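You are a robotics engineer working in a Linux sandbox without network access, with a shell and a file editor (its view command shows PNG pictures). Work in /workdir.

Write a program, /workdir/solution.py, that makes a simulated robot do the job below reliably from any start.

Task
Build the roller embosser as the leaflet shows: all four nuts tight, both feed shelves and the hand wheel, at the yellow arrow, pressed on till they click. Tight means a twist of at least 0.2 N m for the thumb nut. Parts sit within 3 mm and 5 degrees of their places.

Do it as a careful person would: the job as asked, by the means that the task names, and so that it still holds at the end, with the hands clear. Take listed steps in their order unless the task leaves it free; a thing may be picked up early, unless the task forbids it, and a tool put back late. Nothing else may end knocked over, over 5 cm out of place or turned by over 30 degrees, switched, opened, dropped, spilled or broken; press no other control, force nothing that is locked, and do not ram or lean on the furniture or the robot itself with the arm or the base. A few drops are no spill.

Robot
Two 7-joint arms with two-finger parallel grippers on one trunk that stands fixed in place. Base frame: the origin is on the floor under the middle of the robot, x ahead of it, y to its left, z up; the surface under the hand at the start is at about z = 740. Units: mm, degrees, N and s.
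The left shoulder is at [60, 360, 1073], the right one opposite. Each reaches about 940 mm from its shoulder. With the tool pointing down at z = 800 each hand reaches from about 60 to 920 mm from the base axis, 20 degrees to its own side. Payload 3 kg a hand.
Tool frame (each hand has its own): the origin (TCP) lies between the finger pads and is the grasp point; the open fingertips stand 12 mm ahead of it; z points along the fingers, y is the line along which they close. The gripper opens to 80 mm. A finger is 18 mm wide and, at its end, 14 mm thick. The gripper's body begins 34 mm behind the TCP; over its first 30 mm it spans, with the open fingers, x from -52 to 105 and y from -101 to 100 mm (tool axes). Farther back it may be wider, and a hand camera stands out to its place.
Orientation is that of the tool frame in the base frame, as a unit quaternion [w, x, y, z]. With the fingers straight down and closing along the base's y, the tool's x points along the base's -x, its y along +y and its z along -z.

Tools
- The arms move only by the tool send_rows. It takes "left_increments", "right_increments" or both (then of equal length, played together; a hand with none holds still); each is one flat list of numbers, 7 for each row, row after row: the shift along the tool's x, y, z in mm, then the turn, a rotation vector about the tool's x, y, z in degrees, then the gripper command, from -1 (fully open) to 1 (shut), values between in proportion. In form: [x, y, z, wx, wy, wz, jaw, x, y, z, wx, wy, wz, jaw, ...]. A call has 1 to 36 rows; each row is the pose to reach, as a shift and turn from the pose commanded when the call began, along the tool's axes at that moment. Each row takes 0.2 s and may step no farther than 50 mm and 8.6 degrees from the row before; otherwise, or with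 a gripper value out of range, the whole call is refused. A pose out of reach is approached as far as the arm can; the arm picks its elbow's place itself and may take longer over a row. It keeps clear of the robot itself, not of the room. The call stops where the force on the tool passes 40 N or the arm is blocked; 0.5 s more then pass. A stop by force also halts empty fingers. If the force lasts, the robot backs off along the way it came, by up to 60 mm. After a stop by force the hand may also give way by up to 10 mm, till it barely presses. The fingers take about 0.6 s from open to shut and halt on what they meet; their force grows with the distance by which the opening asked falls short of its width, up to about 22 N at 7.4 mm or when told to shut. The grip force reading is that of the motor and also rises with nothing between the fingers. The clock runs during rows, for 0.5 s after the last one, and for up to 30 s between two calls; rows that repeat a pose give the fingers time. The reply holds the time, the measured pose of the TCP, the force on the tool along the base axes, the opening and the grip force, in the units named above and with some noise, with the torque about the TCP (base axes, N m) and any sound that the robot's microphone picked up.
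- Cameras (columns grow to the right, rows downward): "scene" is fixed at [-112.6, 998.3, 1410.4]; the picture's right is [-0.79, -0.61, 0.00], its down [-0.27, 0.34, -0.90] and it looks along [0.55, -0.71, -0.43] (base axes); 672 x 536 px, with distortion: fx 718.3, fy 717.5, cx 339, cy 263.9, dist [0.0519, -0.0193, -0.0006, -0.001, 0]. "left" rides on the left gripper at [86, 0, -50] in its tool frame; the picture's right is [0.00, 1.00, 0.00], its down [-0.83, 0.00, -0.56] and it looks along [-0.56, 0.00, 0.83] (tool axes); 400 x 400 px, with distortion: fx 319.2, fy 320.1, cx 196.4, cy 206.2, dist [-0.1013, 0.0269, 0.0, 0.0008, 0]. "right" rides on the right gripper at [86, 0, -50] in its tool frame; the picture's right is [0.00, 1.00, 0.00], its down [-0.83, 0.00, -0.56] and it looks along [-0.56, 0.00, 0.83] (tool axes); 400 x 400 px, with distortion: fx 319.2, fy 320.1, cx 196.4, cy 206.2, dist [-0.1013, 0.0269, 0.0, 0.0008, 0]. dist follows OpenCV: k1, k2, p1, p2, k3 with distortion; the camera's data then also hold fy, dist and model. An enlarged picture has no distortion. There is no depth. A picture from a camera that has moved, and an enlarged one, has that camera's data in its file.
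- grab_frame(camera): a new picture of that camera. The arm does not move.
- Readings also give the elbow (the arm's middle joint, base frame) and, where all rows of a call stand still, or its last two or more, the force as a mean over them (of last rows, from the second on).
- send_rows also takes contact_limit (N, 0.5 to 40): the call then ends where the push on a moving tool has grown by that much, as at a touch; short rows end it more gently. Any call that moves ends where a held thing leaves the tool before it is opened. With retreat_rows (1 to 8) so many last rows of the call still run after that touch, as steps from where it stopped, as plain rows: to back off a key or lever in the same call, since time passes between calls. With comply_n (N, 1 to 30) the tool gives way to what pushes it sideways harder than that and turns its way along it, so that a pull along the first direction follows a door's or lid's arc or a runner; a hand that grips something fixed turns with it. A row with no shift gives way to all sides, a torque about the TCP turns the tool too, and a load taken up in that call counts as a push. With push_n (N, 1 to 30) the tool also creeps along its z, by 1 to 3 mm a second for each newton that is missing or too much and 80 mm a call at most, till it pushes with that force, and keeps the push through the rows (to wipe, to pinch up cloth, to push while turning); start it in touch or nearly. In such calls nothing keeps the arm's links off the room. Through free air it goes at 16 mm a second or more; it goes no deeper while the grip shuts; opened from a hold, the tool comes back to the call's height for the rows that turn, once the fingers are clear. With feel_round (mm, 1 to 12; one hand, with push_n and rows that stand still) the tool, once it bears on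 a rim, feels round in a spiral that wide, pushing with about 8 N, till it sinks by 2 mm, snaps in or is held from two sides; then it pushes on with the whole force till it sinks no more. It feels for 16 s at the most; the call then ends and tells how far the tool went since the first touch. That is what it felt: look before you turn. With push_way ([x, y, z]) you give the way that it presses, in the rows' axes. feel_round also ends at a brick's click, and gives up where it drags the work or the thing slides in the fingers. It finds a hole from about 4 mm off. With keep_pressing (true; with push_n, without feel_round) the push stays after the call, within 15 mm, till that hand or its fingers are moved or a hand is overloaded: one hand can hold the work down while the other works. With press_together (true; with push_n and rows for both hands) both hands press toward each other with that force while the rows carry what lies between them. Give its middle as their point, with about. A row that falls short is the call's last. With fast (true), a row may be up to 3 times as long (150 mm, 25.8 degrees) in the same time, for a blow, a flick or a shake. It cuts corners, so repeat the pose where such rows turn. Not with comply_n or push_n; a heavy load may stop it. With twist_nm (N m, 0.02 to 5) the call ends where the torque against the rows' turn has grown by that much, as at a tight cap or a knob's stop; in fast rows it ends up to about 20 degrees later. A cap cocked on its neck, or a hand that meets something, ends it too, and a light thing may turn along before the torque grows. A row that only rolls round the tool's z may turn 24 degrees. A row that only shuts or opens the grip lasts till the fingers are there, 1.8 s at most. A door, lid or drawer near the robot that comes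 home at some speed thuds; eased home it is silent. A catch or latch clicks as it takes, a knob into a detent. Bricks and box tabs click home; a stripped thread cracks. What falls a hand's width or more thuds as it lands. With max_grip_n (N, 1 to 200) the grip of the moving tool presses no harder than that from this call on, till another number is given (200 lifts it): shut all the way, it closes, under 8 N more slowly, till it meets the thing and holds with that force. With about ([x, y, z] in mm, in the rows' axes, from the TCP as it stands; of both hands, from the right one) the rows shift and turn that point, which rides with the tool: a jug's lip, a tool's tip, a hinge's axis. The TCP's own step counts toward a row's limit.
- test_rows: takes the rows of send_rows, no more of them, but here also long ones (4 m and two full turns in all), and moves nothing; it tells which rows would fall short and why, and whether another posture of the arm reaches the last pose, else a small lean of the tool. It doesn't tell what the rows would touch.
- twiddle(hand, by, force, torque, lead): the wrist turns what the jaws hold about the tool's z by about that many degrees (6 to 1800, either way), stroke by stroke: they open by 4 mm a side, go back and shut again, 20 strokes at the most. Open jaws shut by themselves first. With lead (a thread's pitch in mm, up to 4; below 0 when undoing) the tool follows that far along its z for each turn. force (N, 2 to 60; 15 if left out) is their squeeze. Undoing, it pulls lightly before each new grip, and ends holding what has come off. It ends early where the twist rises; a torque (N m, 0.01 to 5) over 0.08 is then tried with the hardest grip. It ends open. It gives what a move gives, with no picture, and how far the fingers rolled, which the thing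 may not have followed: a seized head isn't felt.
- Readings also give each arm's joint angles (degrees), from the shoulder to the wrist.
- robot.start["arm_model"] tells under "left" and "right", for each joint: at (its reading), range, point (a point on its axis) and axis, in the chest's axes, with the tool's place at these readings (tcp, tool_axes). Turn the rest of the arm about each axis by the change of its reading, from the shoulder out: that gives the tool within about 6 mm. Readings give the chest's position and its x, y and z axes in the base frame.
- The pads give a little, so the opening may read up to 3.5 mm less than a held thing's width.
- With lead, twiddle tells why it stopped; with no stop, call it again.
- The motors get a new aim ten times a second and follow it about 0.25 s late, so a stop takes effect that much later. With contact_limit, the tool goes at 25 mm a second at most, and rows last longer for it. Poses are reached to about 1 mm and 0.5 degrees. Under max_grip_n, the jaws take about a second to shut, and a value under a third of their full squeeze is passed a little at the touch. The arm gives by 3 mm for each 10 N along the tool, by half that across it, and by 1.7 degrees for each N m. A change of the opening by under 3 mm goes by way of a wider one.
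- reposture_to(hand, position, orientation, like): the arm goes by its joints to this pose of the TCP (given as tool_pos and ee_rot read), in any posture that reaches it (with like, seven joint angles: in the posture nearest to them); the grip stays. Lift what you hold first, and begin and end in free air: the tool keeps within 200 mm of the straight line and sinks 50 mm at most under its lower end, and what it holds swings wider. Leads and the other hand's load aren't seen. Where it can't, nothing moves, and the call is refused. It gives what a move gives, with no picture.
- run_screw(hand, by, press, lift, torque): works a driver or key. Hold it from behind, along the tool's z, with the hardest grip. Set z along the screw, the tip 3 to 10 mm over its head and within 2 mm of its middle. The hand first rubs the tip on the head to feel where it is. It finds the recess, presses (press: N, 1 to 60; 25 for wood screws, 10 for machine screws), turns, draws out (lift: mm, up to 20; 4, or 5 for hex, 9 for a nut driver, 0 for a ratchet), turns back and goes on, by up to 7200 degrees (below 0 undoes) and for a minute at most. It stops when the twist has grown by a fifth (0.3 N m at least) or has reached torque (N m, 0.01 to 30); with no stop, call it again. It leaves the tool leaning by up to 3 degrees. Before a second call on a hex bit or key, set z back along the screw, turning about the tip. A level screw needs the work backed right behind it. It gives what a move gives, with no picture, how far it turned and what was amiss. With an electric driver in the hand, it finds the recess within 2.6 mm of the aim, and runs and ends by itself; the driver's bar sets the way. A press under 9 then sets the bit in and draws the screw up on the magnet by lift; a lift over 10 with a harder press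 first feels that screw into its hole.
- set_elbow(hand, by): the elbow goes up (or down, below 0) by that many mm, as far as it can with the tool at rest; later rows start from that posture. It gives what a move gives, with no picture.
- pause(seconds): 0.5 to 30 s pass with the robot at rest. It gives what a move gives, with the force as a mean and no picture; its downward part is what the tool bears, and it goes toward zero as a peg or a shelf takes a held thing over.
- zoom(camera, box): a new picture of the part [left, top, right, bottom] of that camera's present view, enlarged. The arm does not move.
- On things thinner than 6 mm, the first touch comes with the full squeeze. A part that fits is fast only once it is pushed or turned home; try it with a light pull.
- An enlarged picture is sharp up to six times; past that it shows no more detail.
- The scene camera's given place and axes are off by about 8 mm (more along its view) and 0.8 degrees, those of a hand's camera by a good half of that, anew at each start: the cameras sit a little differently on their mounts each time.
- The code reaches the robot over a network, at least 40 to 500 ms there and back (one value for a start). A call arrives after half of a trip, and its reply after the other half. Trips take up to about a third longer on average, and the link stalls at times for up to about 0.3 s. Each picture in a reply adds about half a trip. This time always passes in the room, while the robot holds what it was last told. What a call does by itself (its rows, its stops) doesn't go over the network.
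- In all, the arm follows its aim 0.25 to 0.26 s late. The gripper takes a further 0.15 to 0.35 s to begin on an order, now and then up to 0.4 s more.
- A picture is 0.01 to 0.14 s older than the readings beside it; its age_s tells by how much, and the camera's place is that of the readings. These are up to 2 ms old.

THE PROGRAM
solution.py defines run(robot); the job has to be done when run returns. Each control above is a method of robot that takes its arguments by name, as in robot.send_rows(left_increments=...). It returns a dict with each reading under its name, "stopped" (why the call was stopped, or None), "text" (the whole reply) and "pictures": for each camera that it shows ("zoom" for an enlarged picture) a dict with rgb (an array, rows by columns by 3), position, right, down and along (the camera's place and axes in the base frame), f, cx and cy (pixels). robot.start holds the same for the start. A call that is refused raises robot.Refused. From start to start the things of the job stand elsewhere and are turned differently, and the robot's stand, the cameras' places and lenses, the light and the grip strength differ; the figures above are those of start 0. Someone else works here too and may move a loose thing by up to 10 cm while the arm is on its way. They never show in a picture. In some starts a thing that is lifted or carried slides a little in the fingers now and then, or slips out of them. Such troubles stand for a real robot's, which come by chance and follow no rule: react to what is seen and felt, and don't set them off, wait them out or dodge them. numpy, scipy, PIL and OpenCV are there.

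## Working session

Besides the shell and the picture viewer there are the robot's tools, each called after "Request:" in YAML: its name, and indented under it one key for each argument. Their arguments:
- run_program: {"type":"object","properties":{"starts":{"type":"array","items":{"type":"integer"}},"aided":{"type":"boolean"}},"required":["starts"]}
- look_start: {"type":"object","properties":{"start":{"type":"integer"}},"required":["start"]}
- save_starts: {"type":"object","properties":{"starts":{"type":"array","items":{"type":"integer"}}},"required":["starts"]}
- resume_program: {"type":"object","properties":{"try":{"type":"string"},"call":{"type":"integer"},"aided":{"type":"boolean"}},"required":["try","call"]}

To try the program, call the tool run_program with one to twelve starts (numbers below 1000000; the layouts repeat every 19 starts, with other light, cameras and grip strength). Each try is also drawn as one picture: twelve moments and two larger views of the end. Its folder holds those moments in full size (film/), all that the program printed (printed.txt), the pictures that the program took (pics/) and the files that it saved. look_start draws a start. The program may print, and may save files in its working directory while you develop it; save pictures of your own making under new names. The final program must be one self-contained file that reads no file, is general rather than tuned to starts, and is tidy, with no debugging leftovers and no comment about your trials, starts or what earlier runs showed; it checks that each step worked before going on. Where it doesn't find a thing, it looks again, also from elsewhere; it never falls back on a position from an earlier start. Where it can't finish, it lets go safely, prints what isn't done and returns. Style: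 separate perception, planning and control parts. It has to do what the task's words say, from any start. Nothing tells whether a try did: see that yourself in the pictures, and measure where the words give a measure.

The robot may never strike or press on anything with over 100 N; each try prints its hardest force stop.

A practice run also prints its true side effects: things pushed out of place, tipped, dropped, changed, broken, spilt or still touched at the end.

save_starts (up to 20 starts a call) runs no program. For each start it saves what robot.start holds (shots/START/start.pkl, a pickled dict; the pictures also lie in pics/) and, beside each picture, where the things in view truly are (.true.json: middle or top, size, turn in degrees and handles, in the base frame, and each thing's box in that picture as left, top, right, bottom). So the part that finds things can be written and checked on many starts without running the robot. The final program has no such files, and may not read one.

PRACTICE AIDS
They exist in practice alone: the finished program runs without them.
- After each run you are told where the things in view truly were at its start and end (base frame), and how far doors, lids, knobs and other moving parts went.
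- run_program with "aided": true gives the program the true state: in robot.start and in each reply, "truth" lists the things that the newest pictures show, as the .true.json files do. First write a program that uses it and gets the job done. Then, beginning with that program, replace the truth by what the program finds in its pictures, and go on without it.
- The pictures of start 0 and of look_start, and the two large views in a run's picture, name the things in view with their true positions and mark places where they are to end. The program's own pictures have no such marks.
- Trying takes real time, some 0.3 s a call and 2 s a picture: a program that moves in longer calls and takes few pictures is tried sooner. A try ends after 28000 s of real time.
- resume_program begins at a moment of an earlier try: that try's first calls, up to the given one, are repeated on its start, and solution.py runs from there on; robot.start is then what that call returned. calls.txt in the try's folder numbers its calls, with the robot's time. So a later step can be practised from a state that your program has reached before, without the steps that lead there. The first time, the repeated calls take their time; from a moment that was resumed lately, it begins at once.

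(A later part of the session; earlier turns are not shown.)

```bash
cd /workdir; ls; wc -l src/*
```

```text
dev.sh
exp
lg.sh
mk.sh
pics
raw.sh
runs
shots
solution.py
src
start0
tmp
   214 src/a_geometry.py
   183 src/b_parts.py
   401 src/c_vision.py
   311 src/d_finding.py
   447 src/e_planning.py
   166 src/f_control.py
   586 src/g_job.py
    87 src/z_debug.py
  2395 total
```

```bash
cd /workdir; cat src/g_job.py
```

```text
from f_control import *  # module

# ======================================================================
# The job
# ======================================================================

NAMES = {"black": "black foot block", "grey": "grey roller", "white": "white bearing block",
         "pink": "pink roller", "shelf": "feed shelf", "red": "red pressure block",
         "bridge": "bridge plate", "nut": "thumb nut", "wheel": "hand wheel"}
TABLE = ((230, -560), (950, 560))
SURVEY = {"left": [(400, 380), (640, 400), (800, 270), (720, 60), (420, 110)],
          "right": [(400, -430), (420, -170), (640, -170), (800, -200), (680, -440)]}
ATTEMPTS = 12
# Closer than this over its seat, a part is on its posts or in its notches or slots.
ENGAGED = {"black": 99, "white": 63, "red": 33, "grey": 3, "pink": 3, "shelf": 5.5, "bridge": 21, "nut": 12}
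THREAD_LENGTH, THREAD_PITCH = 8.2, 1.25
NUT_TORQUE, LEAST_NUT_TORQUE = 0.25, 0.22
CARRYING_STRIDE = 24


class Hands:
    """Both arms, of which one works at a time while the other is parked."""

    def __init__(self, robot, scene):
        self.arms = [Arm(robot, "left"), Arm(robot, "right")]
        self.reaches = [arm.reach for arm in self.arms]
        self.scene = scene

    @property
    def clicks(self):
        return sum(arm.clicks for arm in self.arms)

    def of(self, reach):
        return self.arms[self.reaches.index(reach)]

    def use(self, arm):
        for other in self.arms:
            if other is not arm:
                other.park()
        return arm

    def park(self):
        for arm in self.arms:
            arm.park()

    def way(self, arm, goal, load=None):
        way = route(arm.reach, arm.aim, goal, self.scene.things(), load)
        if way is None:
            raise Setback("there is no free way")
        return way

    def passable(self, arm, goal, descend=False):
        """A way for the empty hand to above a goal, from its rest posture if need be; or None."""
        while True:
            way = route(arm.reach, arm.aim, goal, self.scene.things())
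            if way is not None and arm.can_follow(way + [goal] * descend):
                return way
            if arm.parked:
                return None
            arm.park()

    def handiest(self, target, distance):
        """The arm that sees a point most easily."""
        def trouble(arm):
            options = viewpoints(arm.reach, target, distance, 0, None, self.scene.things())
            return next(options, (np.inf,))[0] + 0.5 * arm.parked - arm.reach.sign * target[1] / 200

        return self.use(min(self.arms, key=trouble))

    def views(self, arm, target, distance, count=1, tilt=0, yaw=None, size=None):
        """Pictures of a point from different sides, as many of them as can be had."""
        pictures = []
        for tool in spread_views(arm.reach, target, distance, tilt, yaw, self.scene.things()):
            way = self.passable(arm, tool)
            if way is not None:
                arm.opening = 80.0
                arm.arrive(*way, within=8)
                pictures.append(arm.look(target, size))
            if len(pictures) == count:
                break
        return pictures


class Lookout:
    """Keeps the scene up to date by looking."""

    def __init__(self, hands, scene):
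        self.hands, self.scene = hands, scene
        self.surveys = 0
        self.mistakes = []
        self.base_in_doubt = False

    def survey(self):
        """Pictures of the whole table, each time from somewhat other places."""
        turned, shift = (0, 50, -50)[self.surveys % 3], (0, 60, -40, 110)[self.surveys % 4]
        self.surveys += 1
        pictures = []
        for arm in self.hands.arms:
            self.hands.use(arm)
            for x, y in SURVEY[arm.side]:
                target = np.array([x, y + shift * arm.reach.sign, TABLE_Z])
                pictures += self.hands.views(arm, target, 430, tilt=20, yaw=turned)
        return pictures

    def get_bearings(self):
        """Finds the base, calibrates the cameras on it, and finds everything else."""
        for _ in range(3):
            pictures = self.survey()
            for arm in self.hands.arms:
                arm.camera.balance([p for p in pictures if p.camera is arm.camera])
            if self.calibrate_on_base(pictures):
                break
        else:
            raise Unfinished("the base was not found")
        self.scene.furniture = find({"leaflet": 1, "board": 2}, pictures, *TABLE, self.scene.things())
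        self.take_stock(pictures)
        self.scene.mark_table()

    def calibrate_on_base(self, pictures):
        sightings = sight_base(pictures, (300, -350), (750, 300))
        if not sightings:
            return False
        far, near, middle = [], [], levelled(sightings[0][1])[:3, 3]
        for arm in self.hands.arms[::-1]:
            self.hands.use(arm)
            far += self.hands.views(arm, middle + 40 * EZ, 300, count=4, tilt=5)
            near += self.hands.views(arm, middle + 70 * EZ, 170, count=3)
        sightings = sight_base(far, middle - 45, middle + 45)
        if len({p.camera for p, _ in sightings}) < 2:
            return False
        base = calibrate(sightings, levelled(sightings[0][1]))[0]
        fits = [(p, *fit(SHAPES["base"], base, [p], stiffness(2, 0.5))) for p in far + near]
        sightings = [(p, T) for p, T, score in fits if score > 0.5]
        if any(sum(p.camera is arm.camera for p, _ in sightings) < 3 for arm in self.hands.arms):
            return False
        base, score = calibrate(sightings, levelled(base))
        self.scene.base = base if score > 0.5 else None
        return score > 0.5

    def check_base(self):
        """Makes sure of where the base stands if that is in doubt, and searches for it if it has been shifted."""
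        if not self.base_in_doubt:
            return
        above = self.scene.base[:3, 3] + (POST_TOP + 5) * EZ
        arm = self.hands.handiest(above, 170)
        for distance in (170, 300):
            pictures = self.hands.views(arm, above, distance, count=2, tilt=15)
            if pictures and (self.scene.track_base(pictures) or self.scene.locate_base(pictures)):
                self.base_in_doubt = False
                return self.hands.park()
        raise Setback("the base doesn't show where it was")

    def take_stock(self, pictures):
        self.scene.loose = []
        self.scene.loose = find(self.scene.wanted(), pictures, *TABLE, self.scene.things(),
                                mistakes=self.mistakes)

    def seek(self, kind, point):
        """Looks round a point for a part that was last seen or lost there."""
        point = np.array([*point[:2], TABLE_Z])
        pictures = self.hands.views(self.hands.handiest(point, 380), point, 380, count=3, tilt=12)
        near_machine = np.linalg.norm(point - self.scene.base[:3, 3]) < 220
        found = find({kind: 1}, pictures, point - 190, point + 190, self.scene.things(),
                     100 if near_machine else 40, self.mistakes)
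        self.scene.loose += found
        return found

    def choose(self, kind):
        """The loose part of a kind that lies on the machine, or else promises least trouble."""
        def rank(thing):
            trouble = thing.troubles + angle(thing.place[:3, 2], EZ) / 60 - thing.score
            return not self.scene.lies_on_machine(thing), trouble

        for _ in range(3):
            known = [t for t in self.scene.loose if t.kind == kind]
            if known:
                return min(known, key=rank)
            self.take_stock(self.survey())
        raise Unfinished(f"no further {NAMES[kind]} was found")

    def inspect(self, thing):
        """Finds from close by how a loose part lies. Gives the pictures."""
        scene, middle = self.scene, thing.middle
        arm = self.hands.handiest(middle, 230)
        pictures = self.hands.views(arm, middle, 230, count=2, size=125 if thing.kind == "nut" else None)
        scene.loose.remove(thing)
        found = find_again(thing, pictures, scene.things())
        if found is None or found.score < CONVINCING:
            self.mistakes += [thing] * (thing.score < CONVINCING)
            self.seek(thing.kind, middle)
            raise Setback("it is not where it was seen")
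        thing.put(found.place, found.score)
        scene.loose.append(thing)
        scene.refresh(pictures, thing)
        return pictures

    def fitted_part(self, arm, kind, seat):
        """Looks at a seat, from more sides if need be. Gives the part as found on or above it, or None."""
        scene, target = self.scene, apply(self.scene.base, seat[:3, 3])
        pictures = [] if arm.parked else [arm.look()]
        for more in (0, 2) if pictures else (3,):
            pictures += self.hands.views(arm, target, 190, count=more) if more else []
            if not scene.track_base(pictures, [Thing(kind, scene.base @ seat)]) and more:
                scene.locate_base(pictures)
            part = part_at_seat(scene, kind, seat, pictures)
            if part.score > CONVINCING + 0.05 and is_seated(part, scene.base @ seat):
                break
        return part if part.score > CONVINCING - 0.07 else None


class Builder:
    """Takes the steps of the leaflet in their order."""

    def __init__(self, robot):
        self.robot = robot
        self.scene = Scene()
        self.hands = Hands(robot, self.scene)
        self.lookout = Lookout(self.hands, self.scene)
        self.tried = []
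        self.unchecked = None
        self.tight_nuts = 0

    def build(self):
        self.hands.park()
        self.persist("finding the kit", self.lookout.get_bearings)
        for kind, count in KIT.items():
            for _ in range(count):
                self.persist(NAMES[kind], self.fit_next, kind)
                print(f"{NAMES[kind]}: fitted")
            for seat in SEATS[kind] if kind == "nut" else ():
                self.persist(NAMES[kind], self.tighten, pose(seat))
                self.tight_nuts += 1
        self.hands.park()

    def persist(self, what, step, *arguments):
        for _ in range(ATTEMPTS):
            try:
                return step(*arguments)
            except (Setback, self.robot.Refused) as setback:
                print(f"{what}: {setback}")
                if any(arm.loaded for arm in self.hands.arms):
                    raise Unfinished(f"{what}: it could not be put down") from setback
                self.hands.park()
        raise Unfinished(f"{what}: it did not work in {ATTEMPTS} attempts")

    def fit_next(self, kind):
        self.hands.park()
        self.lookout.check_base()
        if self.unchecked is not None:
            (seat, clicks), self.unchecked = self.unchecked, None
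            return self.finish(self.hands.handiest(apply(self.scene.base, seat[:3, 3]), 190), kind, seat, clicks)
        for stray in [t for t in self.scene.loose if t.kind != kind and self.scene.lies_on_machine(t)]:
            self.clear_away(stray)
        thing = self.lookout.choose(kind)
        for _ in range(4):
            self.hands.park()
            thing.troubles += 1
            pictures = self.lookout.inspect(thing)
            plan = self.workable(fittings(self.scene, thing, self.hands.reaches))
            if plan is not None:
                return self.fit(plan, pictures)
            plan = self.workable(stagings(self.scene, thing, self.hands.reaches))
            if plan is not None:
                print(f"{NAMES[kind]}: setting it down elsewhere for a better grip")
                self.set_aside(plan, pictures)
            elif self.tried:
                self.tried.clear()
            elif not any(map(self.clear_away, blockers(self.scene, thing, self.hands.reaches))):
                raise Setback("the fingers can't get at it")
        raise Setback("no grip for fitting it was found")

    def workable(self, plans):
        """The first of the plans that has not been tried before and that its arm can follow."""
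        fresh = (plan for plan in plans if not any(map(plan.resembles, self.tried)))
        for plan in itertools.islice(fresh, 30):
            arm = self.hands.use(self.hands.of(plan.reach))
            way = plan.way(arm.aim, self.scene.things())
            if way is not None and arm.can_follow(way):
                return plan
        return None

    def clear_away(self, thing):
        """Moves a loose part that is in the way. Tells whether that could be done."""
        if next(stagings(self.scene, thing, self.hands.reaches), None) is None:
            return False
        pictures = self.lookout.inspect(thing)
        plan = self.workable(stagings(self.scene, thing, self.hands.reaches))
        if plan is not None:
            print(f"{NAMES[thing.kind]}: moving it out of the way")
            self.set_aside(plan, pictures)
        return plan is not None

    # ---- Taking and setting down ----

    def take(self, plan, pictures):
        """Grips and lifts a part. Gives the arm that holds it."""
        arm, thing = self.hands.of(plan.reach), plan.thing
        before = backed(plan.start @ plan.grasp, STANDOFF)
        self.tried.append(plan)
        arm.opening = plan.opening
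        arm.move(*self.hands.way(arm, before))
        arm.arrive(before, stride=15, contact_limit=10)
        place = confirmed(thing, pictures, arm.look(), self.scene.things(without=thing))
        if place is None:
            self.scene.loose.remove(thing)
            arm.go(raised(aloft(arm.aim), 30))
            self.lookout.seek(thing.kind, thing.middle)
            raise Setback("it has been moved")
        plan.start = place @ inverse(thing.place) @ plan.start
        take = plan.start @ plan.grasp
        arm.move(backed(take, STANDOFF))
        touched = arm.go(take, stride=10, rest=1, contact_limit=6)
        if gap(arm.tool, take)[0] > 4:
            arm.go(backed(take, STANDOFF))
            raise Setback("the fingers didn't get down to it")
        if touched:
            arm.go(backed(arm.aim, 1.0))
        arm.grip(0)
        if not plan.holds(arm.width):
            arm.grip(plan.opening)
            arm.go(backed(take, STANDOFF))
            raise Setback("the fingers didn't get hold of it")
        plan.grasp = plan.grasp @ pose(apply(inverse(take), arm.tool[:3, 3]) * (1, 0, 1))
        self.lookout.base_in_doubt |= self.scene.lies_on_machine(thing)
        if arm.push(EZ, 12, 14, stride=4):
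            arm.grip(plan.opening)
            raise Setback("it is stuck")
        self.scene.loose.remove(thing)
        return arm

    def set_down(self, arm, plan, place):
        """Lowers the held part to a pose till it touches, and lets go."""
        tool = place @ plan.grasp
        arm.move(*self.hands.way(arm, tool, plan.load), stride=CARRYING_STRIDE)
        arm.arrive(raised(tool, 34), within=3, stride=15, contact_limit=10)
        if not arm.push(-EZ, 46, 3, stride=3):
            raise Setback("there is nothing under it")
        arm.grip(min(80, plan.width + 9))
        plan.thing.put(place, plan.thing.score)
        self.scene.loose.append(plan.thing)
        arm.go(backed(arm.aim, STANDOFF))

    @contextlib.contextmanager
    def carrying(self, arm, plan):
        """Whatever goes wrong meanwhile, the part is put down safely, or looked for if it fell."""
        try:
            try:
                yield
            except (Setback, self.robot.Refused):
                if arm.loaded:
                    self.put_back(arm, plan)
                raise
        except Dropped:
            where, self.lookout.base_in_doubt = arm.tool[:3, 3], True
            arm.park()
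            self.lookout.seek(plan.thing.kind, where)
            raise

    def put_back(self, arm, plan):
        for place in (refuge(self.scene, plan), plan.start):
            try:
                return self.set_down(arm, plan, place)
            except Dropped:
                raise
            except (Setback, self.robot.Refused):
                arm.park()

    def set_aside(self, plan, pictures):
        arm = self.take(plan, pictures)
        with self.carrying(arm, plan):
            self.set_down(arm, plan, plan.end)

    # ---- Fitting ----

    def fit(self, plan, pictures):
        kind, scene = plan.thing.kind, self.scene
        seat = inverse(scene.base) @ plan.end
        arm = self.take(plan, pictures)
        clicks, self.lookout.base_in_doubt = self.hands.clicks, True
        with self.carrying(arm, plan):
            if kind == "wheel":
                self.slide_on_wheel(arm, plan, seat)
            else:
                self.insert(arm, plan, seat)
        self.unchecked = seat, clicks
        if kind == "nut":
            with contextlib.suppress(Setback, self.robot.Refused):
                self.run_down(arm, seat, THREAD_LENGTH)
        arm.grip(min(80, plan.width + 10))
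        arm.arrive(aloft(raised(arm.aim, 20)), within=3)
        self.finish(arm, kind, seat, clicks)

    def finish(self, arm, kind, seat, clicks):
        """Presses home what has to click, and counts a part as fitted if it
        shows in its place. For now a nut only has to be on its thread."""
        scene = self.scene
        if kind == "shelf":
            self.press_shelf(arm, seat, clicks)
        elif kind == "wheel" and self.hands.clicks == clicks:
            self.press_wheel(seat)
        part = self.lookout.fitted_part(arm, kind, seat)
        if part is None:
            if self.lookout.seek(kind, apply(scene.base, seat[:3, 3])):
                self.unchecked = None
            raise Setback("it doesn't show in its place")
        self.unchecked, clicked = None, self.hands.clicks > clicks
        if not is_seated(part, scene.base @ seat, 3.0 * (clicked or kind == "nut"), THREAD_LENGTH * (kind == "nut")):
            scene.loose.append(part)
            raise Setback("it doesn't sit in its place")
        if kind in ("shelf", "wheel") and not clicked:
            print(f"{NAMES[kind]}: it is pressed home, but no click was heard")
        scene.fitted.append((kind, inverse(scene.base) @ part.place))
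        self.lookout.base_in_doubt = False
        self.tried.clear()

    def line_up(self, arm, plan, place, margin):
        """Brings the held part to a pose in the base's frame, by what the camera shows of both.
        Gives the part's pose in the tool frame."""
        kind, held = plan.load
        goal = self.scene.base @ place @ inverse(held)
        arm.move(*self.hands.way(arm, goal, (kind, held)), stride=CARRYING_STRIDE)
        arm.arrive(goal, stride=5, contact_limit=8)
        for _ in range(3):
            picture = arm.look()
            seen, score = held_pose(kind, arm.tool @ held, arm.tool, picture, margin)
            if score > CONVINCING:
                held = inverse(arm.tool) @ seen
            if not self.scene.track_base([picture], [Thing(kind, arm.tool @ held)]):
                raise Setback("the base doesn't show where it was")
            goal = self.scene.base @ place @ inverse(held)
            distance, degrees = gap(arm.tool, goal)
            if gap(held, plan.load[1])[1] > 25 or not hand_clear([goal], plan.width, self.scene.things()):
                raise Setback("it has slid too far in the fingers")
            arm.arrive(goal)
            if distance < 3 and degrees < 2.5:
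                break
        return held

    def insert(self, arm, plan, seat):
        """Lowers the held part onto its posts, or into its notches or slots, as far as the hand can go.
        One picture tells little about how a shelf or a nut is held, so at first it is trusted less."""
        kind, scene = plan.thing.kind, self.scene
        for margin in (0.27 if kind in ("shelf", "nut") else 0.08, 0.08, 0.4):
            held = self.line_up(arm, plan, raised(seat, HOVER[kind]), margin)
            seated, above = scene.base @ seat @ inverse(held), arm.aim
            rise = release_height(kind, seated, plan.width + 10, scene.things())
            height, weight = seated[2, 3] + (THREAD_LENGTH - 2 if kind == "nut" else rise - 1), arm.force[2]
            self.lower(arm, height, weight)
            if arm.tool[2, 3] - seated[2, 3] > ENGAGED[kind]:
                arm.feel(-EZ, 8, 4)
                self.lower(arm, height, weight)
            if arm.tool[2, 3] - seated[2, 3] < ENGAGED[kind]:
                for radius in (1.5, 2.5):
                    if kind in SLIDE and arm.tool[2, 3] - height > 3.5:
                        arm.feel(-EZ, 5, radius)
                        self.lower(arm, height, weight)
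                return
            arm.go(raised(arm.aim, above[2, 3] - arm.aim[2, 3]), stride=5)
        raise Setback("it doesn't go on")

    @staticmethod
    def lower(arm, height, weight):
        """Goes down gently, giving way sideways, till the tool is at a height or gets no further."""
        stalls = 0
        for _ in range(8):
            before = arm.tool[2, 3]
            if before - height < 0.8 or stalls == 2:
                break
            limit = max(10 - (arm.force[2] - weight), 3)
            arm.push(-EZ, min(before - height, 60), limit, stride=3, comply_n=2)
            stalls = stalls + 1 if before - arm.tool[2, 3] < 0.7 else 0

    def run_down(self, arm, seat, rise):
        """Screws a nut down from so far over its seat till it is tight, and
        brings the hand back onto the post's axis after each turn."""
        middle = apply(self.scene.base, seat[:3, 3]) + NUT_GRIP * EZ
        for turns in range(int(rise / THREAD_PITCH) + 5):
            if turns or lean_of(arm.tool) > 2:
                if arm.opening == 0:
                    arm.grip(40)
                left = max(0.0, rise - THREAD_PITCH * turns)
                arm.arrive(pose(middle + left * EZ, facing(arm.reach.chart(arm.tool)[6])))
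            torque = arm.twiddle(360, NUT_TORQUE)
            if torque >= LEAST_NUT_TORQUE:
                return
        raise Setback("it doesn't get tight")

    def tighten(self, seat):
        """Takes hold of a nut on its post once more, now that all are on, and turns it till it is tight."""
        scene, lookout = self.scene, self.lookout
        self.hands.park()
        lookout.check_base()
        n = min(range(len(scene.fitted)), key=lambda i: gap(scene.fitted[i][1], seat)[0])
        rise = max(0.0, scene.fitted[n][1][2, 3] - seat[2, 3] - 1)
        for reach, tool in itertools.islice(nut_grips(self.hands.reaches, scene.base @ raised(seat, rise), scene.things()), 10):
            arm = self.hands.use(self.hands.of(reach))
            if (way := self.hands.passable(arm, tool, descend=True)) is not None:
                break
        else:
            raise Setback("the arms can't reach it")
        arm.opening, lookout.base_in_doubt = 42.0, True
        arm.arrive(*way)
        arm.arrive(tool, stride=6, contact_limit=8)
        self.run_down(arm, seat, rise)
        arm.arrive(aloft(raised(arm.aim, 20)), within=3)
        nut = lookout.fitted_part(arm, "nut", seat)
        if nut is not None:
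            scene.fitted[n] = "nut", inverse(scene.base) @ nut.place
        if nut is None or not is_seated(nut, scene.base @ seat, 3.0):
            raise Setback("it doesn't show right down on its post")
        lookout.base_in_doubt = False

    def approach(self, arms, point, way):
        """Brings shut fingertips to just short of a point that they are to press along a direction."""
        for reach, tool in itertools.islice(pokes([a.reach for a in arms], point, way, self.scene.things()), 10):
            arm = self.hands.of(reach)
            if (path := self.hands.passable(arm, tool, descend=True)) is not None:
                arm.opening = 0.0
                arm.arrive(*path)
                arm.arrive(tool, stride=10, contact_limit=8)
                return arm
        raise Setback("the fingers can't get there to press")

    def press_shelf(self, arm, seat, clicks):
        for x, force in ((0, 10), (24, 15), (-24, 15), (0, 24)):
            top = apply(self.scene.base, seat[:3, 3] + (x, 4 * np.sign(seat[1, 3]), 20.9))
            self.approach([arm], top, -EZ).push(-EZ, POKE_GAP + 8, force, stride=1.5)
            arm.settle()
            beside_slots = apply(arm.tool, FINGERTIP)[2] - top[2] > ENGAGED["shelf"]
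            arm.arrive(aloft(arm.aim), within=3)
            if self.hands.clicks > clicks or beside_slots:
                break
        arm.grip(80)

    def slide_on_wheel(self, arm, plan, seat):
        inward = -self.scene.base[:3, 0]
        held = self.line_up(arm, plan, shifted(seat, (24, 0, 40)), 0.08)
        home = self.scene.base @ seat @ inverse(held)
        arm.arrive(shifted(home, -24 * inward), stride=10)
        clicks = arm.clicks
        arm.push(inward, 30, 5, stride=1.5)
        if (home[:3, 3] - arm.tool[:3, 3]) @ inward > 11:
            arm.feel(inward, 8, 4)
        if (home[:3, 3] - arm.tool[:3, 3]) @ inward > 11:
            arm.go(shifted(home, -24 * inward), stride=5)
            raise Setback("it doesn't go on its stub")
        if arm.clicks == clicks:
            arm.push(inward, 12, max(11 + arm.force @ inward, 2), stride=1.0)
            arm.settle()

    def press_wheel(self, seat):
        """Presses the wheel home while the other hand backs the machine at its far end."""
        self.hands.park()
        base, inward = self.scene.base, -self.scene.base[:3, 0]
        pressing, backing = self.hands.arms[::1 if inward[1] < 0 else -1]
        clicks = pressing.clicks
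        self.approach([backing], apply(base, (-90, 0, 66)), -inward).push(-inward, POKE_GAP + 5, 2, stride=1.0)
        self.approach([pressing], apply(base, seat[:3, 3] + (14, 0, 0)), inward)
        pressing.push(inward, POKE_GAP + 18, 8, stride=1.0)
        for _ in range(5):
            if pressing.clicks == clicks:
                pressing.push(inward, 8, 5, stride=1.0)
                pressing.settle()
        for arm, way in ((pressing, -inward), (backing, inward)):
            arm.go(shifted(arm.aim, 22 * way), stride=4)
        self.hands.park()

    def let_go(self):
        for arm in self.hands.arms:
            with contextlib.suppress(Setback, self.robot.Refused):
                if arm.loaded:
                    arm.push(-EZ, arm.tool[2, 3] - TABLE_Z, 4, stride=5)
                    arm.grip(min(80, arm.width + 12))
                arm.park()


def run(robot):
    builder = Builder(robot)
    try:
        builder.build()
        print("The embosser is built.")
    except (Unfinished, Setback, robot.Refused) as reason:
        builder.let_go()
        missing = ", ".join(f"{n} x {NAMES[kind]}" for kind, n in builder.scene.wanted().items())
        print(f"Not finished: {reason}. Still to fit: {missing or 'nothing'}. "
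              f"Nuts known to be tight: {builder.tight_nuts} of {KIT['nut']}.")
```

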